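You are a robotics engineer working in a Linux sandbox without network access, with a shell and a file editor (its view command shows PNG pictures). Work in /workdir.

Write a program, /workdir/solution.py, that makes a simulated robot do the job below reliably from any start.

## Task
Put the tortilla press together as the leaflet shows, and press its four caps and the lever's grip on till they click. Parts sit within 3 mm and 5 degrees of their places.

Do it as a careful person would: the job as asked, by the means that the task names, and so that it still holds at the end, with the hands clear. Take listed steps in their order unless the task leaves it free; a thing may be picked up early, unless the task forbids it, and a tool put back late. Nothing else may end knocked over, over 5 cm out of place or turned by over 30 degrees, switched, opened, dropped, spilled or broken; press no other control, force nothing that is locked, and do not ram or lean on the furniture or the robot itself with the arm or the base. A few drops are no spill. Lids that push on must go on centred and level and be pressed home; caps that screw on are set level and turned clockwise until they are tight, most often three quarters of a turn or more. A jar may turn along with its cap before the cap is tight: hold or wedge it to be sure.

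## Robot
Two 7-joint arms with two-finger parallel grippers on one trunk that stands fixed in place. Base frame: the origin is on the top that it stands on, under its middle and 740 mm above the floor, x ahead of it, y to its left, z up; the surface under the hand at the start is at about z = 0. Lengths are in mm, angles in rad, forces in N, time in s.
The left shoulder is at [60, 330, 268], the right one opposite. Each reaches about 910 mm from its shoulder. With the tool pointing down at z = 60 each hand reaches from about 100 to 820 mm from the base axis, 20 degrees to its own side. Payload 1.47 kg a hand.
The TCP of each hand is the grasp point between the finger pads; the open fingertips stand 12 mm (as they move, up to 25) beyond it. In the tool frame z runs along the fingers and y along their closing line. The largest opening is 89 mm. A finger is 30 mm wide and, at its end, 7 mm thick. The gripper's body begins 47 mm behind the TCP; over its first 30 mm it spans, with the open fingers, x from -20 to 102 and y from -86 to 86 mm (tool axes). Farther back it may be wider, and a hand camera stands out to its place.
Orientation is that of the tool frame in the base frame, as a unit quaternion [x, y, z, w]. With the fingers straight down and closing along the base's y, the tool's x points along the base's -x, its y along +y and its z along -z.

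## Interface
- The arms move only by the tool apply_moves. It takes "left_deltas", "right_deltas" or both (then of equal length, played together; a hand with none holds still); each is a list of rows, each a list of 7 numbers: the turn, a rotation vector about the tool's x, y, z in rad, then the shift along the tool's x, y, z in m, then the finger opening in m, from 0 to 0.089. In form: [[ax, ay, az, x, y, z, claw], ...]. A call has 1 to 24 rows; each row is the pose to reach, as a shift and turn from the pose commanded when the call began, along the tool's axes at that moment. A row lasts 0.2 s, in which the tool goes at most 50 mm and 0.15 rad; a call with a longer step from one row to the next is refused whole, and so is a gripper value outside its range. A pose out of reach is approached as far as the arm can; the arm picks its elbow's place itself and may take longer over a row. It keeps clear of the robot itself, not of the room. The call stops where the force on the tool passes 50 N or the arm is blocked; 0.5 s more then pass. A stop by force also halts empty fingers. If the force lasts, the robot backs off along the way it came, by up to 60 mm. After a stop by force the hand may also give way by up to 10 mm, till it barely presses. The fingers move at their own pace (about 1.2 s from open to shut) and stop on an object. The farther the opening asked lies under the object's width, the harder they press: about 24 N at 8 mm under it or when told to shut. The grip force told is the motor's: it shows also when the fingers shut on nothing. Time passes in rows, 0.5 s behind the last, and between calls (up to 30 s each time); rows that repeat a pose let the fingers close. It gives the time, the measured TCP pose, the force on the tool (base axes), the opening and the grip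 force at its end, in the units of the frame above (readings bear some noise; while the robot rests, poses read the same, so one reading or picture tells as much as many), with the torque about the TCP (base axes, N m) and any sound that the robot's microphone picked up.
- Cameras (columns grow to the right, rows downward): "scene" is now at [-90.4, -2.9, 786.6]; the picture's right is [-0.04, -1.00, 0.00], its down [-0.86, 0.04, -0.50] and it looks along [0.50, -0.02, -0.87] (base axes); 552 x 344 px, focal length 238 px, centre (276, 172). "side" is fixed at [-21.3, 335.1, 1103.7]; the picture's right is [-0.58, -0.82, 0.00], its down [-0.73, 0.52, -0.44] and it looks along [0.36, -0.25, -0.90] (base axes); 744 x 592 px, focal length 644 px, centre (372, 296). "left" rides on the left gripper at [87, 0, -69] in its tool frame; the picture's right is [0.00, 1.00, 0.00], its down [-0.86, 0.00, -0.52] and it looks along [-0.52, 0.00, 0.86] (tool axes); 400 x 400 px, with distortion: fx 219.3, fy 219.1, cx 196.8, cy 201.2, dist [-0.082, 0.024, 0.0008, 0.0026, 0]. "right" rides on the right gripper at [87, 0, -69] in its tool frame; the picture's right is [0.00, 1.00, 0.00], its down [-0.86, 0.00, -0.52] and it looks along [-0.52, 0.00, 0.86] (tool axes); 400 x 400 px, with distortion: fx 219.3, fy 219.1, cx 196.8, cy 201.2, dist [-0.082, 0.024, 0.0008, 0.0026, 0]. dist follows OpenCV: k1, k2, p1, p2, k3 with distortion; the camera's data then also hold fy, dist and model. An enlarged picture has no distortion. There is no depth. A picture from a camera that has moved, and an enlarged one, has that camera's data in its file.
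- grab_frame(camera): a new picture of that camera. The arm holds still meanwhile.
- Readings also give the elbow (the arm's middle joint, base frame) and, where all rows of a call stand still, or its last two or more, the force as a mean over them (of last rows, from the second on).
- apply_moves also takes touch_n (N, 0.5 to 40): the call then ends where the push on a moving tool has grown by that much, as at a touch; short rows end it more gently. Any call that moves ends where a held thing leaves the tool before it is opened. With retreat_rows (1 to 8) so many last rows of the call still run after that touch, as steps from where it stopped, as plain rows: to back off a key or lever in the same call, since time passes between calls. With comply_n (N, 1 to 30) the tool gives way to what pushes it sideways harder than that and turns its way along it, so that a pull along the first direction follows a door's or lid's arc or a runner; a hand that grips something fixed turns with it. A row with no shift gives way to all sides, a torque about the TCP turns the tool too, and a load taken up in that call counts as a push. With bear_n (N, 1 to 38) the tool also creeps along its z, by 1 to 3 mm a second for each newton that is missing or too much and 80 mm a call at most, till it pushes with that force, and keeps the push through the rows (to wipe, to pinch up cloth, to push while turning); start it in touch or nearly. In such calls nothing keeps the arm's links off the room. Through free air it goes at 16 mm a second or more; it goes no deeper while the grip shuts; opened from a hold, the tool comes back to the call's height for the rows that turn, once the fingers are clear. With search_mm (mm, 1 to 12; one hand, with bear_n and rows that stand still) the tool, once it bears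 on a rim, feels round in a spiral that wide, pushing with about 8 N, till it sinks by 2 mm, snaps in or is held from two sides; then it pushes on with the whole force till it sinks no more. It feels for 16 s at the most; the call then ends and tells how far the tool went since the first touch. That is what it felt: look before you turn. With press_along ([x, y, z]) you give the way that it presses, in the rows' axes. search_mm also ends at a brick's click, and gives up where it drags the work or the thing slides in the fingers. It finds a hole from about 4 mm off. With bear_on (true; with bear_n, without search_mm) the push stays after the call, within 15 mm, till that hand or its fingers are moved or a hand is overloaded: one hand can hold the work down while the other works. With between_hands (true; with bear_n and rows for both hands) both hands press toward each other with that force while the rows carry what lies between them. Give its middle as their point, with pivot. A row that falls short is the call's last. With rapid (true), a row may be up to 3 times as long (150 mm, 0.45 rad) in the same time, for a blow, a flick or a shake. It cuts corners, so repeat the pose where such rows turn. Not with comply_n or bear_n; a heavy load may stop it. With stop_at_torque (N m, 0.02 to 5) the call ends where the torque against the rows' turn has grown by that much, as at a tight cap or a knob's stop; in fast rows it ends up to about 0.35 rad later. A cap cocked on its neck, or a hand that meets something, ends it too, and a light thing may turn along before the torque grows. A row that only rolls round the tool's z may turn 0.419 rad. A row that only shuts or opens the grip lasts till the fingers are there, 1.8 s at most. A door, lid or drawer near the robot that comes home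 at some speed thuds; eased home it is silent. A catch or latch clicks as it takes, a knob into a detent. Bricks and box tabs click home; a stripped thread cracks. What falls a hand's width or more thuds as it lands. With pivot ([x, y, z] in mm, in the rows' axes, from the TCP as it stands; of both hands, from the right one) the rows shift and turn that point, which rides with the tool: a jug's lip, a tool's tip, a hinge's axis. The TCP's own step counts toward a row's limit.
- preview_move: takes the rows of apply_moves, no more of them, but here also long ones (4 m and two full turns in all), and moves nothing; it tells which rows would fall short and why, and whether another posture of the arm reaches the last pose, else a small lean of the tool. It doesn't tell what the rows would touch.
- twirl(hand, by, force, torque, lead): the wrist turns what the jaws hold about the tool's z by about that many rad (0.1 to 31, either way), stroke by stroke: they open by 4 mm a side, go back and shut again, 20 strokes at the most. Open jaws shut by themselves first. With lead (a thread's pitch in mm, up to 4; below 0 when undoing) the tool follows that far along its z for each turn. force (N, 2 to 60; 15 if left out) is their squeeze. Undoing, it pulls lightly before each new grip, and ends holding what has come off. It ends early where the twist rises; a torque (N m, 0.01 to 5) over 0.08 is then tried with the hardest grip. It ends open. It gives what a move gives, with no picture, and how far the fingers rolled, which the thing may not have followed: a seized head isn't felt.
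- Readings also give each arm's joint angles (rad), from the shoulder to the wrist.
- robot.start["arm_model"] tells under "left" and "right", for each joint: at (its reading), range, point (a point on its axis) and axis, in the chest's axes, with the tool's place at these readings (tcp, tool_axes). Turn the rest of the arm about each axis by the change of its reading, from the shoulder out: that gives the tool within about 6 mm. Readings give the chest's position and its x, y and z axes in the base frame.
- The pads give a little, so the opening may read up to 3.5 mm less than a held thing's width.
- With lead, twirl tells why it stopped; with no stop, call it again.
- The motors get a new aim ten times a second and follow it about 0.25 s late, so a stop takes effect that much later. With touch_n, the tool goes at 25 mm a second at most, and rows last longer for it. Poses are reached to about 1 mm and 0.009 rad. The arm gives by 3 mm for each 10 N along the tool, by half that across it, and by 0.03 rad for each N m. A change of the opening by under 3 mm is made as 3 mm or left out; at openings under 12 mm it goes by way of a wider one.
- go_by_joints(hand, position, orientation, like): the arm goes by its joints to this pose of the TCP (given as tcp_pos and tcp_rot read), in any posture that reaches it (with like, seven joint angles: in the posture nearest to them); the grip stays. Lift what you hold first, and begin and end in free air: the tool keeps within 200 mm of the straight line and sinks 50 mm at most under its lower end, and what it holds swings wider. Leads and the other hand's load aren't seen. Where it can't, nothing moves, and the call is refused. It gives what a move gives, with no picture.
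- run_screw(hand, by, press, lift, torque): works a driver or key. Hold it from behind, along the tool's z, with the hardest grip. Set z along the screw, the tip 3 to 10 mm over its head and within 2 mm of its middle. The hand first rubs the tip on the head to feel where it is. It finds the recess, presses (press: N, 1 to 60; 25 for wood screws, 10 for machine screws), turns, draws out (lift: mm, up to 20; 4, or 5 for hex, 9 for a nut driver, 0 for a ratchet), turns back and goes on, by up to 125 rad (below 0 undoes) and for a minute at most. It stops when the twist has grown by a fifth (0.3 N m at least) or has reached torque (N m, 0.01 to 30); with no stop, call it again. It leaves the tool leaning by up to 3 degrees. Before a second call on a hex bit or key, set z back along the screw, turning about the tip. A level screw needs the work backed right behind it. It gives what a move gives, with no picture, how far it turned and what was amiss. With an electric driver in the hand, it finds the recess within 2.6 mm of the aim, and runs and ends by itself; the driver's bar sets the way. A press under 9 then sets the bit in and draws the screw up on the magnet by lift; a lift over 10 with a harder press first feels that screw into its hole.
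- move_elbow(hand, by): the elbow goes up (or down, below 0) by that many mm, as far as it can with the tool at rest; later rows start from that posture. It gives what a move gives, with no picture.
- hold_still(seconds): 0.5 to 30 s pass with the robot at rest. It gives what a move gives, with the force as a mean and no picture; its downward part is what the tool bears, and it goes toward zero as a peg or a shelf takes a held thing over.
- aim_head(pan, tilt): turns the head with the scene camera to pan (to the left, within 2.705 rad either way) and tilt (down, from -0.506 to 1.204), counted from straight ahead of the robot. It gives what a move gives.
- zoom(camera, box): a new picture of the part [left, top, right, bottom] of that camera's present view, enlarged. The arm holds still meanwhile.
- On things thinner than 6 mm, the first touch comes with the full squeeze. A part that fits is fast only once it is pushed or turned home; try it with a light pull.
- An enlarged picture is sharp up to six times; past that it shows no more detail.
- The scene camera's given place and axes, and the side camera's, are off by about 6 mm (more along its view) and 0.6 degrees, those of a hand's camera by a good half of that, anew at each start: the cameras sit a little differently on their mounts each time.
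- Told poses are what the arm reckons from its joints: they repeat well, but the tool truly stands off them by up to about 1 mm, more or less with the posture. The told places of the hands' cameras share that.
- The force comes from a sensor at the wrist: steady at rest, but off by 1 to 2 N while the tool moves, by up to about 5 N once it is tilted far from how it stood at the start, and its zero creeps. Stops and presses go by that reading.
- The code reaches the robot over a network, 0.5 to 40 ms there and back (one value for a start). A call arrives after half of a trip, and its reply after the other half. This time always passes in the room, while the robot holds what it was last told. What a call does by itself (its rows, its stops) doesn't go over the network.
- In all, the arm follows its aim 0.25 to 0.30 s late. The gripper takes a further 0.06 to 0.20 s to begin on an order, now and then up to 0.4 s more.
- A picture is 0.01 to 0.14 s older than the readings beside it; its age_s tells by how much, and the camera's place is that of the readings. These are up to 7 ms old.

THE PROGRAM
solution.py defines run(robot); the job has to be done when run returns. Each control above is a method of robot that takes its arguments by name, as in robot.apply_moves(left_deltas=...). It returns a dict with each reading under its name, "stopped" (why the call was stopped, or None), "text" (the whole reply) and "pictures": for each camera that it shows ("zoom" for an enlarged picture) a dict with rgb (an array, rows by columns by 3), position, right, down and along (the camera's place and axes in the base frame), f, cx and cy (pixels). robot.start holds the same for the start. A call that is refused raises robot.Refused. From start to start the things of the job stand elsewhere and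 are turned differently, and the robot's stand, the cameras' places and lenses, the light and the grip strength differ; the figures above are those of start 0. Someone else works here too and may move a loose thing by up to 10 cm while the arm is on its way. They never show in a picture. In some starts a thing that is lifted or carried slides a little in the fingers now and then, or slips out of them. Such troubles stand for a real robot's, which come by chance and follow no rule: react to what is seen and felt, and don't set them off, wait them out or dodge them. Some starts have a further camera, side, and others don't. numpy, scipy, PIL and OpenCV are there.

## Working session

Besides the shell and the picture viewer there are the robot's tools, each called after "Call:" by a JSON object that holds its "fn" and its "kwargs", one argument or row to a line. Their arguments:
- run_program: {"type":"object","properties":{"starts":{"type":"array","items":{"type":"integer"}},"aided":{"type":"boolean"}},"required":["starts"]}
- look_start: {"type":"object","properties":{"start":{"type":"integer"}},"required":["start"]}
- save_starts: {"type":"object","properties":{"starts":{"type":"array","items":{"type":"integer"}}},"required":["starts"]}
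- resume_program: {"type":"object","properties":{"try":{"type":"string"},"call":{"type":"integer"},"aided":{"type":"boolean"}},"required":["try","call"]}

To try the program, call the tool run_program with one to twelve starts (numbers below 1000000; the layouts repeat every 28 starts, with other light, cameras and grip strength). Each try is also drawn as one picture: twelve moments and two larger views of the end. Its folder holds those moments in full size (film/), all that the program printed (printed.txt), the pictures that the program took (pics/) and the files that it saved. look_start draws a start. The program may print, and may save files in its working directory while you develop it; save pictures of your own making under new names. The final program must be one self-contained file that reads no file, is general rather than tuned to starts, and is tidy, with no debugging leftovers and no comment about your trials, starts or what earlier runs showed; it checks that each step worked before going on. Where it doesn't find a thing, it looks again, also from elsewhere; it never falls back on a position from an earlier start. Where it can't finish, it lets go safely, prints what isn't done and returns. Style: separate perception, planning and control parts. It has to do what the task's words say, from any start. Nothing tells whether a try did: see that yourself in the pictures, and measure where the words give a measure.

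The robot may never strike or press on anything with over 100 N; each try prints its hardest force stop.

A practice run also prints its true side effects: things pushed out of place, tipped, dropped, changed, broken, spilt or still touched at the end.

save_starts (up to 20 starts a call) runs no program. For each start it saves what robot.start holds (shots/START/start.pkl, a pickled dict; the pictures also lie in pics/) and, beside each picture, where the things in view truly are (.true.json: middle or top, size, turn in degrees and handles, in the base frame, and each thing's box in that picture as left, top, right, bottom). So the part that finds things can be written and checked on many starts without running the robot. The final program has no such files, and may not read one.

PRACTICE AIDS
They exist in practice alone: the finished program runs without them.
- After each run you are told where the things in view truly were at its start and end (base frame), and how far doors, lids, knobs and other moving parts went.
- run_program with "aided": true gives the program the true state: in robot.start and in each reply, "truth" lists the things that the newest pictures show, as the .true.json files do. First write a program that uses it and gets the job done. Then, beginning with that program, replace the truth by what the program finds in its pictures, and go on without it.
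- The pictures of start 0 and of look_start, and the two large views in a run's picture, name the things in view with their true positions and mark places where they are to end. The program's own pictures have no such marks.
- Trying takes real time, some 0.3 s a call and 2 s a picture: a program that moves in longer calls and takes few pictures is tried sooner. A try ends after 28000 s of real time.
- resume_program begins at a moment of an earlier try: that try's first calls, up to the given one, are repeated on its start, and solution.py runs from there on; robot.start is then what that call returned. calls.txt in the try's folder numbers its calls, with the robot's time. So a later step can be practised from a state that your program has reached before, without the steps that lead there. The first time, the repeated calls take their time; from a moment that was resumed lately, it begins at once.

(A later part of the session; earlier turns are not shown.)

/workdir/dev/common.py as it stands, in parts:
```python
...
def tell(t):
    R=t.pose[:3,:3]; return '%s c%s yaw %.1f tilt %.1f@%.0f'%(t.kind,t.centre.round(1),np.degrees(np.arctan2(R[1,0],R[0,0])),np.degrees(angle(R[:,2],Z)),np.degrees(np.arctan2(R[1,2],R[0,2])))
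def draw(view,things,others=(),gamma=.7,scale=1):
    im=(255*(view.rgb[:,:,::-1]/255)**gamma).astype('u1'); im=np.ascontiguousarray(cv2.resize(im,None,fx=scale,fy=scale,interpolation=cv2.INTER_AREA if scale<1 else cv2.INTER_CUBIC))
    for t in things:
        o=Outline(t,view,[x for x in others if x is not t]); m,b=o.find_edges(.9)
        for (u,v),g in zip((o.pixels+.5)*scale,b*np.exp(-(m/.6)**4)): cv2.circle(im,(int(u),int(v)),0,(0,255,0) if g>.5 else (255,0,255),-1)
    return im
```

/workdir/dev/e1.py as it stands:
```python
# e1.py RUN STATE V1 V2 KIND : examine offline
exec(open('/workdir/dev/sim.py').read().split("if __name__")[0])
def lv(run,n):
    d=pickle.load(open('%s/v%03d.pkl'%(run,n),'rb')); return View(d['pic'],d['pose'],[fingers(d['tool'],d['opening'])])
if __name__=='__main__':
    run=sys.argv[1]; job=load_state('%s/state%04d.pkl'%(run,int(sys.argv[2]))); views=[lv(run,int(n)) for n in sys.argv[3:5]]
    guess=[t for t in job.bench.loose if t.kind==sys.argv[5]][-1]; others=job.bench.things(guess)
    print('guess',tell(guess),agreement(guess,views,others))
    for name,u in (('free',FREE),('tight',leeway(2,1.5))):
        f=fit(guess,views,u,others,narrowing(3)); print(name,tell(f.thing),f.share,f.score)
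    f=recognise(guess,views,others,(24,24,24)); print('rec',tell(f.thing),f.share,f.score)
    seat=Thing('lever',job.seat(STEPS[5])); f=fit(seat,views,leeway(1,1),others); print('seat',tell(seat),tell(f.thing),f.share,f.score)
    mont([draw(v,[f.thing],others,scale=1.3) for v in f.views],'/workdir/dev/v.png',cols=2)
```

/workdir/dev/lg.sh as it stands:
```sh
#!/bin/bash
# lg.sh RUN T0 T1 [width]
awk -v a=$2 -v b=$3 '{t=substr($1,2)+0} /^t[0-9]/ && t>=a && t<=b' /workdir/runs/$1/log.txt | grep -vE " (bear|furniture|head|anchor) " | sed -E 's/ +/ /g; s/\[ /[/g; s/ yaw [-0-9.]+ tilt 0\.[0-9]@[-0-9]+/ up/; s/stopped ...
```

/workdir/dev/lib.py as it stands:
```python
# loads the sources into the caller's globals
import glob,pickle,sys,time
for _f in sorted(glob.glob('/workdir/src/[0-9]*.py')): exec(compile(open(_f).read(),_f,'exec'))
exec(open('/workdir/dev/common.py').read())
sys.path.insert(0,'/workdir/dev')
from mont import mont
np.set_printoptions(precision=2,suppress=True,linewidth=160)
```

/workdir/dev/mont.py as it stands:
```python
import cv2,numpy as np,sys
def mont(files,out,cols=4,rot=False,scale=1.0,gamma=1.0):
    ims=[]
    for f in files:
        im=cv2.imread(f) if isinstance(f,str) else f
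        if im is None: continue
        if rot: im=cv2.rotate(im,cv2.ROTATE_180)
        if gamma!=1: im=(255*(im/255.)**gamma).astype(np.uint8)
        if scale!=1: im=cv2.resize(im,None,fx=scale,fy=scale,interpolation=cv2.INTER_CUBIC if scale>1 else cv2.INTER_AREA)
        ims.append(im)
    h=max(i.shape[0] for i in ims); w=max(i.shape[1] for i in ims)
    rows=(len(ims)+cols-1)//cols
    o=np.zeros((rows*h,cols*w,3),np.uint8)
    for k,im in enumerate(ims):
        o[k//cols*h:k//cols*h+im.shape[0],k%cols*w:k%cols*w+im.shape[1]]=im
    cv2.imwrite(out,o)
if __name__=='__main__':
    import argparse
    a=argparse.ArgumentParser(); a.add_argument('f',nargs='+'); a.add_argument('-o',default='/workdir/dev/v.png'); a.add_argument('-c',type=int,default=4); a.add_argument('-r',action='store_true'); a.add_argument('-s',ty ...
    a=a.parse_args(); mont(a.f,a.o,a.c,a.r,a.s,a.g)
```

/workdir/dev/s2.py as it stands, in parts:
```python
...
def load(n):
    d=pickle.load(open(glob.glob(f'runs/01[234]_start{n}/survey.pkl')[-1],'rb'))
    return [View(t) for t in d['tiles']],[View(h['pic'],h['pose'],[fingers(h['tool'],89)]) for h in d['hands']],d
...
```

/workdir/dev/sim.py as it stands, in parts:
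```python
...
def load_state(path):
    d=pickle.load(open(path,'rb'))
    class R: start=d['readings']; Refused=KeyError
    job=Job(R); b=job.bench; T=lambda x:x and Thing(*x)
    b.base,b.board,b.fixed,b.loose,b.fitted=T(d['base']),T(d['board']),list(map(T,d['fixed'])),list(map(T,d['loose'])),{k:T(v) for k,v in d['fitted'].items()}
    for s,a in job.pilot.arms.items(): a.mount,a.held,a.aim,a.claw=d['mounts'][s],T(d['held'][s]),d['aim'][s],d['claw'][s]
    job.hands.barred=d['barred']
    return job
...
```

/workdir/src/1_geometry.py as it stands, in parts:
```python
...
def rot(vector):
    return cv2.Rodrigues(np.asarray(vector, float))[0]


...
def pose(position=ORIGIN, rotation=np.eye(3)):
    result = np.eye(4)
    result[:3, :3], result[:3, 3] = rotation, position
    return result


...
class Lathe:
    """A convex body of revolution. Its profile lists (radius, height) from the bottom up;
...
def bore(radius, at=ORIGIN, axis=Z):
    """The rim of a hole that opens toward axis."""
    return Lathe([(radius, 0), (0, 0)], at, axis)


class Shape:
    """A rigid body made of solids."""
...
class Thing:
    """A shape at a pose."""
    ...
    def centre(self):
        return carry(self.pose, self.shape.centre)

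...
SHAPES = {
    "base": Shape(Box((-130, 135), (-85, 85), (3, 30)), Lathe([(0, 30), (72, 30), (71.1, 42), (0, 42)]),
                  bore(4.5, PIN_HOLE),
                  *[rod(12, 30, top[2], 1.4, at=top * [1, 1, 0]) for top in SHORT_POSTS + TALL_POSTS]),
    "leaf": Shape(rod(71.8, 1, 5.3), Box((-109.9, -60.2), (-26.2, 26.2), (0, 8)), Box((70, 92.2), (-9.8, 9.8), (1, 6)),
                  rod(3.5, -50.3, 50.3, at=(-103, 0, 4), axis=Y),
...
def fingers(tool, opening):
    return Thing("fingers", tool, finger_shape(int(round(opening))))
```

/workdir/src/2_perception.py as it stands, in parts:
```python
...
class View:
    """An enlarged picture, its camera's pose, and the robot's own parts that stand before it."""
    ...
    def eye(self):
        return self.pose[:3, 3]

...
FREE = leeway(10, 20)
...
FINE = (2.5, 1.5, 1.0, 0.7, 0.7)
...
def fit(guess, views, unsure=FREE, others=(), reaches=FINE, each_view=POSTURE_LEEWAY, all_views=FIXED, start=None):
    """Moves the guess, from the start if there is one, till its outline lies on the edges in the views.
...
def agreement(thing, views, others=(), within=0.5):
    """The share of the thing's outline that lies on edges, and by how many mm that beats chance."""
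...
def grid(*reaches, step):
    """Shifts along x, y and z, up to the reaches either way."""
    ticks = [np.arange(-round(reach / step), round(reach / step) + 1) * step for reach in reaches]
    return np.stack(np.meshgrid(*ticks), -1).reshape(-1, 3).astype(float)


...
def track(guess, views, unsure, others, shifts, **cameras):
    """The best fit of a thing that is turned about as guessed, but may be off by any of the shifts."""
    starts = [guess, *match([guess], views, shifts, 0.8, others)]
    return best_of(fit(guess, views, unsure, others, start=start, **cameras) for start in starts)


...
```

View /workdir/dev/v.png

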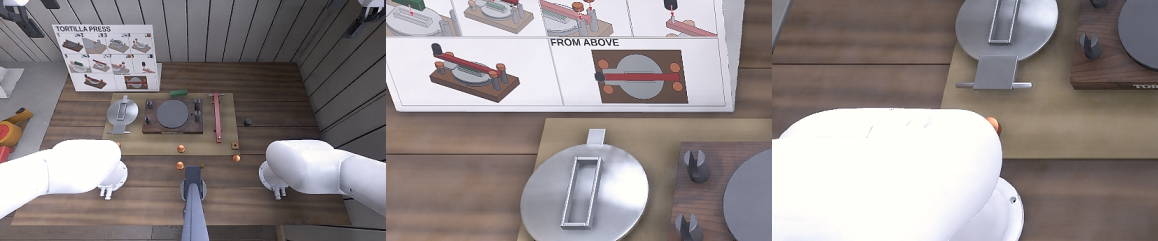

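```bash
cd /workdir
dev/lg.sh 022_start75 500 1560 | grep -vE "spot|before pick|STEP|examine .grip|ends .grip|large|follow|check|touch" | cut -c1-150 | head -80
```

```text
t503 c366 v58 hold [cap c[411.6 85. 98.6] yaw -90.2 tilt 3.4@-90 sh 0.56 sc 16] [-0.2 -0. 1.1][-0. 3.6 0. ]
t506 c368 v58 lowered True 10.13 [-0.6 0.2 0.2]
t508 c369 v58 lowered True 9.23 [-0.4 0.6 0.2]
t510 c372 v59 hold [cap c[411.5 84.6 99. ] yaw -89.9 tilt 2.6@-88 sh 0.72 sc 32] [-0.7 -0. 0.2][-0.1 2.8 0. ]
t513 c374 v59 lowered True 9.74 [-1. 0. 0.3]
t514 c375 v59 lowered True 8.94 [-0.6 0.4 0.1]
t517 c378 v60 hold [cap c[411.8 84. 99.6] yaw -89.8 tilt 2.5@-93 sh 0.83 sc 42] [-0.6 -0. 0.2][-0.1 2.3 0. ]
t520 c380 v60 lowered True 9.19 [-1.3 0.1 0.3]
t521 c381 v60 lowered True 9.09 [-1.3 -0.1 0.2]
t524 c384 v61 hold [cap c[411.7 85.7 99.2] up sh 0.85 sc 44] [-0.4 -0. 0.4][-0. 0.3 0. ]
t527 c386 v61 lowered True 9.08 [-1. 0.2 0.2]
t528 c387 v61 lowered True 8.58 [-1.4 0.2 -0.1]
t531 c390 v62 hold [cap c[411.5 82.9 99.5] yaw -89.9 tilt 2.0@-87 sh 0.88 sc 47] [-0.3 -0. 0.1][-0. 1.9 0. ]
t534 c392 v62 lowered True 8.72 [-1.2 0. 0.3]
t535 c393 v62 lowered True 8.42 [-1.1 0.3 -0.5]
t538 c396 v63 hold [cap c[413. 85. 99.7] yaw -90.0 tilt 1.7@-86 sh 0.90 sc 49] [-0.2 -0. 0.1][0. 1.9 -0. ]
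t541 c398 v63 lowered True 8.70 [-1.6 -0.1 0.6]
t542 c399 v63 lowered True 8.60 [-1. 0.5 0.2]
t553 c407 v64 hold [cap c[232. -148.9 49. ] up sh 0.94 sc 53] [-0.4 -0. 0.4][0. 0. -0.]
t557 c409 v64 lowered True 0.06 [-1.7 0.1 0.5]
t574 c422 v66 examine [cap c[140.6 102.5 7.5] up sh 0.97 sc 190]
t574 c422 v66 plan cap c[140.6 102.5 7.5] up cost -0.0 left pick [140.7 102.4 26.9] lean 0 place [411.8 85.4 96.1] lean 0 open 47 True
t593 c433 v67 picked 30.90 [-0.3 -0.3 -0.1][0. 0.1 0. ]
t601 c441 v68 hold [cap c[412.2 85.4 99.7] up sh 0.92 sc 52] [0.2 -0. 0.3][0. -0.1 0. ]
t605 c443 v68 lowered True 0.97 [0.4 0.6 0.5]
t619 c453 v68 ! apply_moves None {'heard': 'snap'}
t629 c461 v70 examine [cap c[412. 85.2 77. ] up sh 0.95 sc 181]
t640 c472 v72 examine [cap c[156.8 -34.4 7.5] up sh 0.98 sc 194]
t640 c472 v72 plan cap c[156.8 -34.4 7.5] up cost 0.5 left pick [156.8 -34.4 26.9] lean 0 place [331.8 85.2 96.1] lean 0 open 47 True
t659 c483 v73 picked 30.30 [0.1 -0.7 0.2][0. -0. 0.1]
t667 c491 v74 hold [cap c[332.3 84.5 99.9] up sh 0.92 sc 52] [0. 0. -0.1][0. 0.1 -0. ]
t670 c493 v74 lowered True 6.79 [0.3 0.4 -0.4]
t672 c494 v74 lowered True 5.79 [0.5 0.4 -0.5]
t674 c497 v75 hold [cap c[332.8 85.1 99.8] yaw 29.9 tilt 1.6@30 sh 0.90 sc 50] [-0.1 0. -0.4][-0.1 1.4 0. ]
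t678 c499 v75 lowered True 5.39 [0.6 0.3 -0.6]
t680 c500 v75 lowered True 1.09 [-0.1 0.9 1.2]
t695 c511 v75 ! apply_moves None {'heard': 'snap'}
t705 c519 v77 examine [cap c[332.1 85.5 77.1] up sh 0.95 sc 180]
t718 c527 v79 examine [block c[410.2 -371.9 11.4] up sh 0.80 sc 277]
t718 c527 v79 plan block c[410.2 -371.9 11.4] up cost 1.3 right pick [410.2 -371.7 39.3] lean 0 place [372.5 -17.3 101.3] lean 0 open 38 True
t733 c537 v80 picked 22.10 [-0. 0.3 0.4][0. 0.2 0.1]
t736 c539 v80 ! apply_moves  in row 5 (right hand): the held thing left the tool; the commanded pose is now the measured one {'heard': 'thud'}
t736 c539 v80 SETBACK the right arm did not get through ( in row 5 (right hand): the held thing left the tool; the commanded 
t773 c569 v86 examine [block c[392. -360.3 11.2] up sh 0.81 sc 283]
t773 c569 v86 plan block c[392. -360.3 11.2] up cost 1.3 right pick [392.1 -360.3 39. ] lean 0 place [372.5 -17.3 101.3] lean 0 open 38 True
t787 c579 v87 picked 22.10 [0.2 0.2 0. ][-0.1 0. -0.2]
t797 c587 v88 hold [block c[372.5 -17. 100.3] up sh 0.87 sc 79] [-0.3 -0. -0.5][-0. 0.5 -0.1]
t801 c589 v88 lowered True 10.92 [-0.9 1.1 -0.6]
t803 c590 v88 lowered True 1.11 [-1. 0.8 0.5]
t815 c599 v90 examine [block c[372.6 -16.3 74.4] up sh 0.75 sc 249]
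t826 c605 v92 examine [lever c[369. -219.8 36.8] up sh 0.62 sc 524]
t826 c605 v92 plan lever c[369. -219.8 36.8] up cost 0.2 right pick [373.9 -219.8 48.1] lean 0 place [372. -14.7 112.8] lean 0 open 38 True
t840 c615 v93 picked 22.10 [0. -0. 0.3][-0. 0.1 -0.1]
t849 c623 v94 hold [lever c[372.6 -9. 132.9] up sh 0.72 sc 200] [-0.5 -0.2 4.3][-0. -0.9 0. ]
t854 c625 v94 lowered True 1.70 [-0.9 1.5 -2.4]
t871 c634 v96 examine [lever c[372.9 -10.7 101.9] up sh 0.74 sc 695]
t879 c640 v98 examine [cap c[232.7 -145.4 21.4] up sh 0.96 sc 186]
t879 c640 v98 plan cap c[232.7 -145.4 21.4] up cost 0.2 right pick [232.8 -145.3 40.8] lean 0 place [402.3 -127.7 128.1] lean 0 open 47 True
t896 c651 v99 picked 29.90 [-0.1 -0.1 0.1][-0.1 0.1 -0.1]
t901 c657 v100 hold [cap c[402.2 -127.6 131.2] up sh 0.93 sc 52] [0.1 -0.1 -0. ][-0. -0.4 -0. ]
t904 c659 v100 lowered True 10.86 [-0.8 1.1 -0.3]
t906 c660 v100 lowered True 10.76 [-0.9 1. 0. ]
t908 c663 v101 hold [cap c[402.2 -127.5 131.6] up sh 0.93 sc 52] [0. -0.1 -0. ][0. -0.5 0. ]
t911 c665 v101 lowered True 10.91 [-0.9 1.1 -0.4]
t912 c666 v101 lowered True 10.91 [-0.8 0.9 -0.3]
t914 c669 v102 hold [cap c[401.7 -128.2 131.5] up sh 0.96 sc 54] [0. -0. -0.][0. -0.5 0. ]
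t917 c671 v102 lowered True 10.95 [-1.1 1.1 -0.3]
t919 c672 v102 lowered True 10.95 [-0.6 1.1 -0.2]
t921 c675 v103 hold [cap c[401.5 -126.4 131.1] up sh 0.95 sc 54] [-0. 0. -0.][0. -0.4 0. ]
t924 c677 v103 lowered True 11.07 [-1.1 1. 0. ]
t925 c678 v103 lowered True 11.07 [-0.5 1.4 -0.2]
t928 c681 v104 hold [cap c[401.6 -129.4 130.8] up sh 0.95 sc 54] [0. -0. 0.][0. -0.5 0. ]
t930 c683 v104 lowered True 10.88 [-1.1 0.9 -0.2]
t932 c684 v104 lowered True 10.88 [-1.1 0.9 0.2]
t934 c687 v105 hold [cap c[402.8 -127.5 131.4] up sh 0.95 sc 54] [0. 0. -0.][0. -0.2 0. ]
t937 c689 v105 lowered True 10.70 [-0.8 1.2 -0.4]
t938 c690 v105 lowered True 10.70 [-0.4 0.4 0.1]
t949 c697 v106 hold [cap c[372.8 -267.4 46.5] yaw 90.0 tilt 1.0@97 sh 0.86 sc 46] [-0.1 -0. 2.9][0. 1. 0.]
t952 c699 v106 lowered True 2.40 [-0.8 1.3 -0.2]
t964 c709 v108 examine [cap c[373.3 -267.5 21.2] up sh 0.94 sc 178]
```

```bash
cd /workdir && dev/lg.sh 022_start75 250 503 | grep -E "examine .cap|plan cap|hold|lowered" | cut -c1-140 | head -20; grep -A12 "^--- 19 " dev/tab.txt | grep cap; cat > dev/raw.py <<'EOF'
exec(open('/workdir/dev/lib.py').read())
ims=[cv2.resize((255*(pickle.load(open('/workdir/runs/%s/v%03d.pkl'%(sys.argv[1],int(n)),'rb'))['pic']['rgb'][:,:,::-1]/255)**.8).astype('u1'),(320,320),interpolation=cv2.INTER_AREA) for n in sys.argv[2:]]
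mont(ims,'/workdir/dev/v.png',cols=4)
EOF
python dev/raw.py 022_start75 97 98 107 108
```

```text
t254 c170 v30 lowered True 0.34 [-0.3 0. -3.9]
t280 c190 v34 examine [cap c[149.4 155.7 9.2] up sh 0.97 sc 189]
t291 c202 v36 examine [cap c[140.7 102.7 7.7] up sh 0.98 sc 192]
t291 c202 v36 plan cap c[149.4 155.7 9.2] up cost 2.5 right pick [155.4 155.7 28.6] lean 0 place [411.8 91.4 96.1] lean 0 open 47 True
t319 c222 v38 hold [cap c[411.8 85.6 98.5] yaw -90.0 tilt 3.8@-91 sh 0.64 sc 24] [-0.2 -0. 1.2][-0.1 3.4 0. ]
t322 c224 v38 lowered True 9.73 [-0.7 -0.4 0.4]
t324 c225 v38 lowered True 9.23 [-1. -0.2 0.3]
t326 c228 v39 hold [cap c[411.3 84.5 99. ] yaw -90.1 tilt 2.5@-90 sh 0.81 sc 40] [-0.7 -0. 0.2][-0.1 2.6 0. ]
t329 c230 v39 lowered True 9.61 [-1.4 -0.3 0.6]
t331 c231 v39 lowered True 9.51 [-1.1 -0.4 0.3]
t333 c234 v40 hold [cap c[411.3 84.4 99.1] up sh 0.86 sc 45] [-0.5 -0. 0.4][-0. 0.1 0. ]
t336 c236 v40 lowered True 9.22 [-0.8 -0.1 -0.1]
t338 c237 v40 lowered True 9.12 [-0.6 0.1 0. ]
t340 c240 v41 hold [cap c[411.2 85.5 98.6] up sh 0.87 sc 46] [-0.4 0. 0.4][-0. -0.3 0. ]
t343 c242 v41 lowered True 8.92 [-0.9 -0.2 0.3]
t344 c243 v41 lowered True 8.82 [-0.7 0.1 0.1]
t346 c246 v42 hold [cap c[411.6 83.4 98.4] up sh 0.89 sc 48] [-0.3 -0. 0.3][-0. -0.2 0. ]
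t350 c248 v42 lowered True 8.50 [-0.8 -0.2 0.1]
t351 c249 v42 lowered True 8.50 [-0.8 0. 0. ]
t353 c252 v43 hold [cap c[412.2 84.2 99. ] up sh 0.89 sc 48] [-0.2 -0. 0.2][0. -0.4 -0. ]
   post cap       [157.0, -35.0, 7.0] [31.0, 31.0, 14.0] 100.0 0 [0.0, 14.0] 
   post cap       [174.0, -100.0, 7.0] [31.0, 31.0, 14.0] 156.0 0 [0.0, 14.0] 
   post cap       [150.0, 155.0, 7.0] [31.0, 31.0, 14.0] 167.0 180 [0.0, 14.0] 
   post cap       [141.0, 102.0, 7.0] [31.0, 31.0, 14.0] -162.0 0 [0.0, 14.0] 
```

View /workdir/dev/v.png

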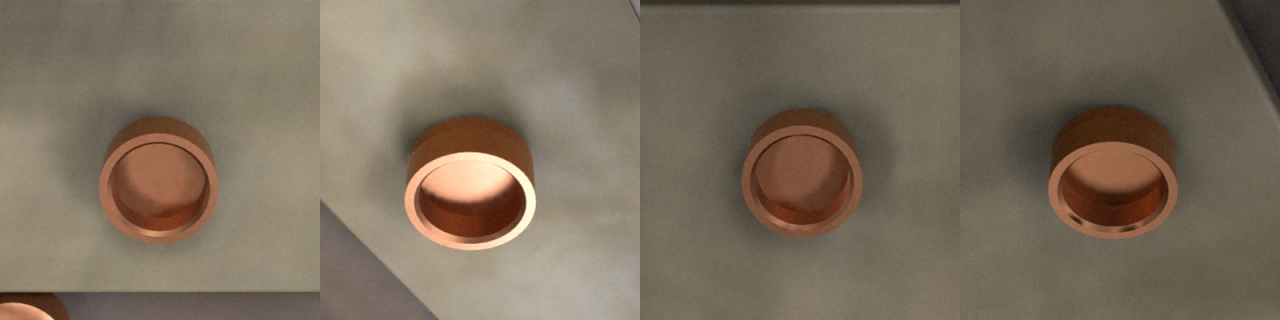

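```bash
cd /workdir && cat > dev/e2.py <<'EOF'
exec(open('/workdir/dev/e1.py').read().split("if __name__")[0])
run='/workdir/runs/022_start75'
ims=[]
for ns,c in (((97,98),(232.7,-145.4,19)),((107,108),(373.3,-267.5,19)),((33,34),(149.4,155.7,7))):
  views=[lv(run,n) for n in ns]
  for R in (np.eye(3),rot(X*np.pi)):
    g=Thing('cap',pose(np.array(c)-R@[0,0,7],R)); f=track(g,views,FREE,[],grid(3,3,3,step=.8)); print(tell(f.thing),f.share,f.score)
  if len(ims)<2: ims+=[draw(v,[f.thing],scale=1.5)[100:550,80:530] for v in f.views]
mont(ims,'/workdir/dev/v.png',cols=2)
EOF
python dev/e2.py
```

```text
Traceback (most recent call last):
  File "/workdir/dev/e2.py", line 1, in <module>
    exec(open('/workdir/dev/e1.py').read().split("if __name__")[0])
    ~~~~^^^^^^^^^^^^^^^^^^^^^^^^^^^^^^^^^^^^^^^^^^^^^^^^^^^^^^^^^^^
  File "<string>", line 2
    exec(open('/workdir/dev/sim.py').read().split("
                                                  ^
SyntaxError: unterminated string literal (detected at line 2)
```

View /workdir/dev/v.png

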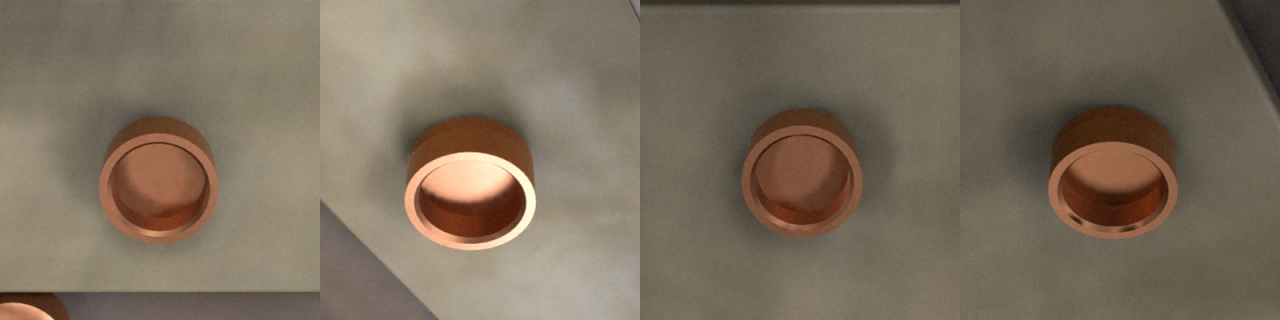

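```bash
cd /workdir && cat > dev/off.py <<'EOF'
exec(open('/workdir/dev/sim.py').read().split("if __na"+"me__")[0])
def lv(run,n):
    d=pickle.load(open('/workdir/runs/%s/v%03d.pkl'%(run.split('/')[-1],n),'rb')); return View(d['pic'],d['pose'],[fingers(d['tool'],d['opening'])])
def lh(run,n):
    d=pickle.load(open('/workdir/runs/%s/h%03d.pkl'%(run,n),'rb')); v=[View(p) for p in d]; return v[0],v[1:]
def ls(run,calls=0):
    fs=sorted(glob.glob('/workdir/runs/%s/state*.pkl'%run)); return load_state([f for f in fs if int(f[-8:-4])>=calls][0])
EOF
sed -i '1s/.*/exec(open("\/workdir\/dev\/off.py").read())/' dev/e2.py; python dev/e2.py
```

```text
cap c[ 232.7 -145.4   21.4] yaw -0.0 tilt 0.3@53 0.9600190107925719 185.5659308213335
cap c[ 232.7 -145.4   19.8] yaw -0.0 tilt 179.5@-138 0.7524808070281327 171.95084616134534
cap c[ 373.3 -267.5   21.1] yaw 0.0 tilt 0.2@-78 0.9383835066370824 177.77743265485802
cap c[ 373.3 -267.5   19.5] yaw 0.0 tilt 179.7@102 0.7510203336928989 170.8345187881057
cap c[149.4 155.7   9.2] yaw -0.0 tilt 0.1@35 0.9693177444912495 188.64712653255185
cap c[149.4 155.7   7.6] yaw -0.0 tilt 179.7@-140 0.7680948264830755 179.5678392109636
```

```bash
cd /workdir && cat > dev/e2.py <<'EOF'
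exec(open("/workdir/dev/off.py").read())
run='022_start75'
body=SHAPES['cap'].solids[0]
sets=[([lv(run,n) for n in ns],c) for ns,c in (((97,98),(232.7,-145.4,19.7)),((107,108),(373.3,-267.5,19.5)),((33,34),(149.4,155.7,7.6)))]
R=rot(X*np.pi)
fits=[fit(Thing('cap',pose(np.array(c)-R@[0,0,7],R),Shape(body)),v) for v,c in sets]
print([round(f.share,2) for f in fits],[f.thing.centre.round(1) for f in fits])
for z in (0,1,2):
  print(z,[(float(r),round(float(np.mean([agreement(Thing('x',f.thing.pose,Shape(bore(r,Z*z,-Z))),f.views,within=.3)[0] for f in fits])),2)) for r in np.arange(11.4,14.2,.3).round(1)])
ims=[draw(v,[fits[0].thing,Thing('x',fits[0].thing.pose,Shape(bore(13.3,axis=-Z)))],scale=2)[200:660,200:660] for v in fits[0].views]
mont(ims,'/workdir/dev/v.png',cols=2)
EOF
python dev/e2.py
```

```text
[np.float64(0.96), np.float64(0.94), np.float64(0.97)] [array([ 232.7, -145.4,   19.8]), array([ 373.3, -267.5,   19.6]), array([149.4, 155.7,   7.6])]
0 [(11.4, 0.27), (11.7, 0.31), (12.0, 0.29), (12.3, 0.2), (12.6, 0.27), (12.9, 0.2), (13.2, 0.79), (13.5, 0.81), (13.8, 0.14), (14.1, 0.01)]
1 [(11.4, 0.05), (11.7, 0.11), (12.0, 0.55), (12.3, 0.78), (12.6, 0.29), (12.9, 0.34), (13.2, 0.4), (13.5, 0.28), (13.8, 0.28), (14.1, 0.22)]
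2 [(11.4, 0.13), (11.7, 0.19), (12.0, 0.34), (12.3, 0.44), (12.6, 0.62), (12.9, 0.52), (13.2, 0.26), (13.5, 0.19), (13.8, 0.23), (14.1, 0.31)]
```

View /workdir/dev/v.png

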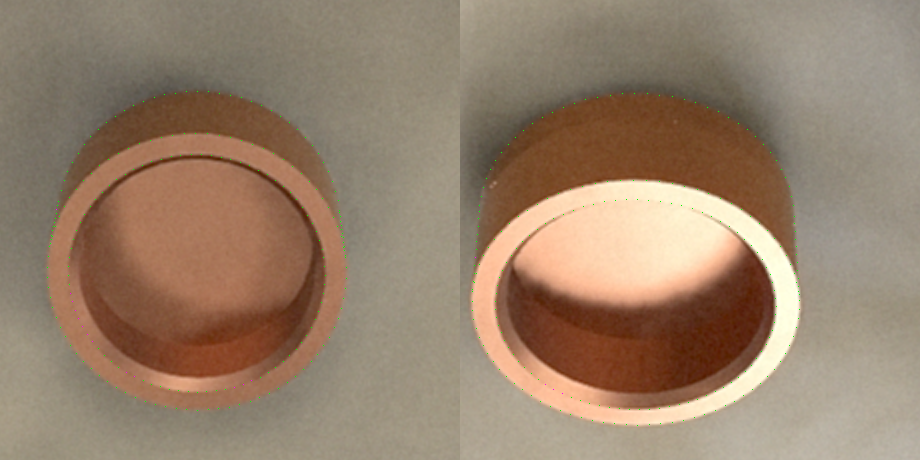

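```bash
cd /workdir && cat > dev/e2.py <<'EOF'
exec(open("/workdir/dev/off.py").read())
body=SHAPES['grip'].solids[0]
fits=[]
for run,ns,c in (('022_start68',(13,14,15,16),(402.9,-247.6,15.5)),('022_start70',(56,57,58,59),(378.8,-247.5,16.2))):
  views=[lv(run,n) for n in ns]
  for s in (1,-1):
    R=rot(X*np.pi/2*s); f=track(Thing('grip',pose(np.array(c)-R@[0,0,18],R)),views,FREE,[],grid(3,3,3,step=.8)); print(tell(f.thing),f.share,f.score)
    if s==1: fits.append(f)
for z in (0,1):
  print(z,[(float(r),round(float(np.mean([agreement(Thing('x',f.thing.pose,Shape(*[bore(r,Z*z,-Z)])),[v for v in f.views if (v.eye-f.thing.centre)@f.thing.axis<-60],within=.3)[0] for f in fits])),2)) for r in np.arange(3.6,6.5,.3).round(1)])
ims=[draw(v,[f.thing],scale=1)[50:350,50:350] for f in fits for v in f.views[2:]]
mont(ims,'/workdir/dev/v.png',cols=4)
EOF
python dev/e2.py
```

```text
grip c[ 402.9 -247.6   15.5] yaw -4.8 tilt 90.7@-95 0.8313189116190142 309.90460699135264
grip c[ 403.  -247.    15.6] yaw -4.9 tilt 89.1@85 0.7164624714945373 244.7649009727195
grip c[ 378.8 -247.5   16.2] yaw -0.9 tilt 89.5@-91 0.6957388487341876 212.48971287862065
grip c[ 378.8 -246.8   16.2] yaw -0.9 tilt 90.0@89 0.6257842413083676 174.63068276011091
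0 [(3.6, 0.1), (3.9, 0.09), (4.2, 0.15), (4.5, 0.32), (4.8, 0.46), (5.1, 0.4), (5.4, 0.28), (5.7, 0.35), (6.0, 0.35), (6.3, 0.19)]
1 [(3.6, 0.35), (3.9, 0.34), (4.2, 0.33), (4.5, 0.35), (4.8, 0.35), (5.1, 0.28), (5.4, 0.24), (5.7, 0.37), (6.0, 0.4), (6.3, 0.31)]
```

View /workdir/dev/v.png

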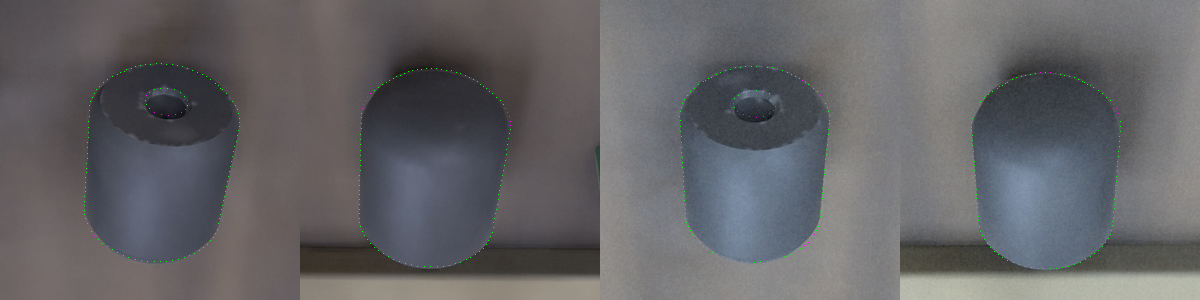

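```bash
cd /workdir && export OMP_NUM_THREADS=1 OPENBLAS_NUM_THREADS=1; grep -h "examine .grip" runs/022_start{68,70,78,65}/log.txt runs/021_start0/log.txt | grep -v "tilt [89][0-9]\.\|tilt 9" | cut -c1-110 | head -14; cat > dev/e2.py <<'EOF'
exec(open("/workdir/dev/off.py").read())
import re
sets=[]
for run,ns,c in (('022_start68',(13,14,15,16),(402.9,-247.6,15.5)),('022_start70',(56,57,58,59),(378.8,-247.5,16.2))):
    R=rot(X*np.pi/2); sets.append(([lv(run,n) for n in ns],pose(np.array(c)-R@[0,0,18],R),[]))
for run in ('022_start68','022_start70','022_start78','021_start0'):
    ls_=[l for l in open('/workdir/runs/%s/log.txt'%run) if 'examine [grip' in l and float(l.split('tilt ')[1].split('@')[0])<12]
    for l in (ls_[0],ls_[-1]):
        n=int(l.split()[2][1:]); c=np.array([float(x) for x in l.split('c[')[1].split(']')[0].split()])
        sets.append(([lv(run,n-1),lv(run,n)],pose(c-18*Z),[]))
def shape(p):
    r0,z1,R,z2,r3,z3,r4,b=p
    return Shape(Lathe([(0,0),(r0,0),(R,z1),(R,z2),(r3,z3),(r4,36),(0,36)],soft=(2,3,4,5)),bore(b,axis=-Z))
def score(sh,reaches=(1.5,1,.7)):
    return [fit(Thing('grip',P,sh),v,FREE,o,reaches) for v,P,o in sets]
f0=score(SHAPES['grip'],FINE); print([(round(f.share,2),round(f.score),f.thing.centre[2].round(1)) for f in f0])
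sets=[(v,f.thing.pose,o) for (v,P,o),f in zip(sets,f0)]
p=np.array([14,4,16,30,14.5,34,9,4.8]); best=sum(f.score for f in score(shape(p)))
for st in (1,.5,.25):
  for it in range(2):
    for i in range(8):
      for s in (1,-1):
        q=p.copy(); q[i]+=s*st*[.8,2,.3,2,.8,.8,2,.3][i]
        if q[5]>=35.9: continue
        t=sum(f.score for f in score(shape(q)))
        if t>best: best,p=t,q; break
    fs=score(shape(p)); sets=[(v,f.thing.pose,o) for (v,P,o),f in zip(sets,fs)]; best=sum(f.score for f in score(shape(p)))
  print(p,best,[(round(f.share,2),round(f.score),float(f.thing.centre[2].round(1))) for f in fs])
EOF
timeout 560 python dev/e2.py | sed 's/np.float64//g'
```

```text
t1191 c794 v120 examine [grip c[ 410.1 -248.4   17.7] yaw -0.0 tilt 0.1@71 sh 0.77 sc 122]
t1279 c855 v124 examine [grip c[376.  202.2 115. ] yaw 0.0 tilt 0.8@102 sh 0.84 sc 140]
t1340 c903 v133 examine [grip c[440.3 245.1  29.9] yaw 0.1 tilt 122.3@90 sh 0.22 sc -53]
t1348 c909 v135 examine [grip c[175.4 338.2  13.7] yaw 9.2 tilt 72.3@180 sh 0.41 sc 4]
t1367 c923 v139 examine [grip c[ 176.6 -346.8   -2.8] yaw -3.8 tilt 57.0@180 sh 0.30 sc -40]
t1377 c930 v141 examine [grip c[178.2 525.1  -1.8] yaw -4.0 tilt 58.2@-180 sh 0.29 sc -40]
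t1397 c943 v144 examine [grip c[  65.7 -284.3   13. ] yaw 6.6 tilt 67.1@-4 sh 0.31 sc -29]
t1412 c955 v148 examine [grip c[100.1 310.1   2.4] yaw -4.4 tilt 37.8@7 sh 0.29 sc -36]
t1426 c964 v150 examine [grip c[ 188.4 -530.2   28.7] yaw -163.7 tilt 72.6@180 sh 0.43 sc 9]
t1445 c978 v154 examine [grip c[179.6 404.8  -6.3] yaw 9.8 tilt 73.4@180 sh 0.31 sc -33]
t1462 c990 v158 examine [grip c[211.2 422.8  16.3] yaw 8.3 tilt 51.7@108 sh 0.31 sc -26]
t1479 c1000 v161 examine [grip c[  68.3 -376.4   14.6] yaw -8.1 tilt 71.0@3 sh 0.31 sc -29]
t1497 c1012 v165 examine [grip c[ 100.9 -307.9   12.1] yaw 14.4 tilt 62.3@-59 sh 0.26 sc -46]
t1514 c1024 v168 examine [grip c[ 61.9 389.7  27.1] yaw -1.1 tilt 29.1@85 sh 0.32 sc -26]
[((0.83), 310, (15.5)), ((0.7), 212, (16.2)), ((0.77), 122, (17.7)), ((0.91), 160, (114.9)), ((0.89), 160, (29.9)), ((0.87), 148, (115.6)), ((0.81), 135, (18.1)), ((0.87), 150, (116.8)), ((0.74), 115, (17.7)), ((0.88), 151, (115.2))]
[14.   4.  16.  30.  14.5 34.  11.   5.1] 2013.1684466637266 [((0.9), 383, 15.4), ((0.74), 260, 16.1), ((0.94), 177, 17.4), ((0.97), 184, 116.4), ((0.93), 176, 30.0), ((0.91), 163, 116.8), ((0.85), 149, 18.2), ((0.97), 184, 118.3), ((0.85), 153, 17.3), ((0.97), 184, 116.4)]
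[13.6  3.  16.  30.  14.1 34.  11.   5.1] 2101.246983910843 [((0.91), 402, 15.7), ((0.77), 295, 16.4), ((0.95), 180, 17.8), ((0.98), 189, 116.8), ((0.96), 182, 30.4), ((0.92), 170, 117.4), ((0.88), 156, 18.6), ((0.98), 188, 118.6), ((0.86), 151, 17.7), ((0.98), 188, 116.9)]
[13.8   3.   15.93 30.   14.1  33.8  11.    5.17] 2129.711280555046 [((0.92), 418, 15.8), ((0.78), 302, 16.4), ((0.95), 184, 18.3), ((0.98), 189, 117.3), ((0.96), 187, 30.8), ((0.92), 169, 117.8), ((0.86), 155, 19.0), ((0.98), 189, 119.1), ((0.86), 150, 18.0), ((0.98), 188, 117.4)]
```

```bash
cd /workdir && dev/lg.sh 022_start75 1040 1560 | grep -E "plan cap|picked|SETBACK|!|lowered" | cut -c1-150 | head -40; echo; dev/lg.sh 022_start65 740 830 | grep -vE "spot|STEP" | cut -c1-150
```

```text
t1042 c769 v116 lowered True 2.47 [-0.6 0.8 -0.5]
t1054 c779 v118 plan cap c[373. -267.7 21.1] up cost 1.1 right pick [373.1 -267.8 40.5] lean 0 place [402.3 -127.7 128.1] lean 0 open 47 True
t1071 c790 v119 picked 30.30 [0. 0.3 -0.5][-0.1 0.2 0. ]
t1076 c793 v119 ! go_by_joints  (right hand): the held thing left the tool; the commanded pose is now the measured one {'heard': 'thud'}
t1076 c793 v119 SETBACK the right arm was  on its way ( (right hand): the held thing left the tool; the commanded pose i
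t1110 c823 v125 plan cap c[378.2 -259.5 21.1] up cost 1.2 right pick [378.2 -259.6 40.5] lean 0 place [402.3 -127.7 128.1] lean 0 open 47 True
t1127 c834 v126 picked 30.90 [0. -0.1 0.4][-0. 0.1 0. ]
t1139 c842 v127 lowered True 10.92 [-1.3 0.5 -0.4]
t1140 c843 v127 lowered True 10.22 [-1.8 0.5 1.2]
t1145 c848 v128 lowered True 9.33 [-1.1 0.7 -0.7]
t1147 c849 v128 lowered True 8.83 [-1.1 0.8 -0.6]
t1152 c854 v129 lowered True 8.98 [-1.3 0.9 -0.1]
t1154 c855 v129 lowered True 8.88 [-1.5 0.9 -0.3]
t1159 c860 v130 lowered True 10.38 [-1.6 0.9 -0.5]
t1160 c861 v130 lowered True 10.38 [-1.2 1. -0.7]
t1165 c866 v131 lowered True 10.42 [-1.1 0.9 -0.7]
t1167 c867 v131 lowered True 10.42 [-1.6 0.6 -0.4]
t1172 c872 v132 lowered True 13.17 [-1. 0.7 -0.1]
t1174 c873 v132 lowered True 13.07 [-1.3 0.8 -0.5]
t1185 c882 v133 lowered True 2.54 [-0.9 0.4 -1. ]
t1196 c892 v135 plan cap c[372.9 -267.7 21.3] up cost 1.2 right pick [373. -267.6 40.7] lean 0 place [402.3 -127.7 128.1] lean 0 open 47 True
t1215 c903 v136 picked 30.90 [-0.1 -0.4 0.1][-0.2 0.1 0. ]
t1220 c906 v136 ! go_by_joints  (right hand): the held thing left the tool; the commanded pose is now the measured one {'heard': 'thud'}
t1220 c906 v136 SETBACK the right arm was  on its way ( (right hand): the held thing left the tool; the commanded pose i
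t1254 c936 v142 plan cap c[391. -210.8 21.3] up cost 0.0 right pick [391. -210.8 40.6] lean 0 place [402.3 -127.7 128.1] lean 0 open 47 True
t1271 c947 v143 picked 30.90 [0.2 -0.1 -0.1][-0.2 -0. 0.1]
t1273 c949 v143 ! apply_moves  in row 1 (right hand): the held thing left the tool; the commanded pose is now the measured one {}
t1273 c949 v143 SETBACK the right arm did not get through ( in row 1 (right hand): the held thing left the tool; the commanded 
t1308 c980 v149 plan cap c[391.8 -211.8 21.4] up cost 0.0 right pick [391.9 -211.9 40.8] lean 0 place [402.3 -127.7 128.1] lean 0 open 47 True
t1325 c991 v150 picked 30.90 [0. 0.2 0. ][0. -0. 0.1]
t1326 c992 v150 ! apply_moves  in row 4 (right hand): the held thing left the tool; the commanded pose is now the measured one {}
t1326 c992 v150 SETBACK the right arm did not get through ( in row 4 (right hand): the held thing left the tool; the commanded 
t1361 c1023 v156 plan cap c[390.7 -212.1 21.1] up cost 0.0 right pick [390.8 -212.1 40.5] lean 0 place [402.3 -127.7 128.1] lean 0 open 47 True
t1378 c1034 v157 picked 30.90 [0.1 -0.4 0.5][0.1 0.2 -0.2]
t1391 c1044 v158 lowered True 10.68 [-1. 1. 0.4]
t1392 c1045 v158 lowered True 10.48 [-0.7 1.2 0.1]
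t1397 c1050 v159 lowered True 10.84 [-0.9 1.1 0.2]
t1399 c1051 v159 lowered True 10.64 [-0.7 1.3 -0.2]
t1404 c1056 v160 lowered True 11.02 [-1. 1. 0.]
t1405 c1057 v160 lowered True 10.52 [-1. 0.9 -0.5]

t742 c524 v81 picked 31.60 [-0.2 0. -0.4][-0.2 -0.1 -0.2]
t750 c530 v82 hold [grip c[365.8 67.7 151.3] up sh 0.93 sc 47] [-0.4 0.1 -1.1][-0.1 -0.9 -0. ]
t756 c532 v82 lowered True -1.12 [0.1 0.2 0.5]
t770 c542 v82 touch True -0.49
t787 c554 v82 touch True -0.19
t792 c558 v82 ! apply_moves None {'heard': 'snap'}
t807 c569 v84 examine [grip c[368.1 67.6 114.7] up sh 0.92 sc 164]
t807 c569 v84 check [lever c[366.1 -43.9 101.5] up sh 0.81 sc 94] 0.60 -2.74 0.60 True [0.5 0.4 -2.7]
t807 c569 v84 plan grip c[368.1 67.6 114.7] up cost -0.4 right pick [368.2 67.8 133.3] lean 1 place [365.6 68. 136. ] lean 0 open 48 True
t812 c574 v85 before pick [grip c[369. 68. 114.7] up sh 0.96 sc 88] [0.9 0.3 0. ]
t818 c577 v85 picked 32.00 [-0.2 -0.1 0.7][-0. -0.1 0. ]
t820 c579 v85 SETBACK the right arm did not get through (out of reach)
t824 c581 v85 ! go_by_joints  (right hand): the held thing left the tool; the commanded pose is now the measured one {'heard': 'pop, pop, thud'}
t824 c581 v85 SETBACK the right arm was  on its way ( (right hand): the held thing left the tool; the commanded pose i
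t830 c591 v85 follow base [base c[363.2 -54.3 62.8] up sh 0.32 sc -262] [-1. -0.2 -0. ]
t830 c591 v85 base [base c[363.6 -37.1 63.4] up sh 0.44 sc 193]
```

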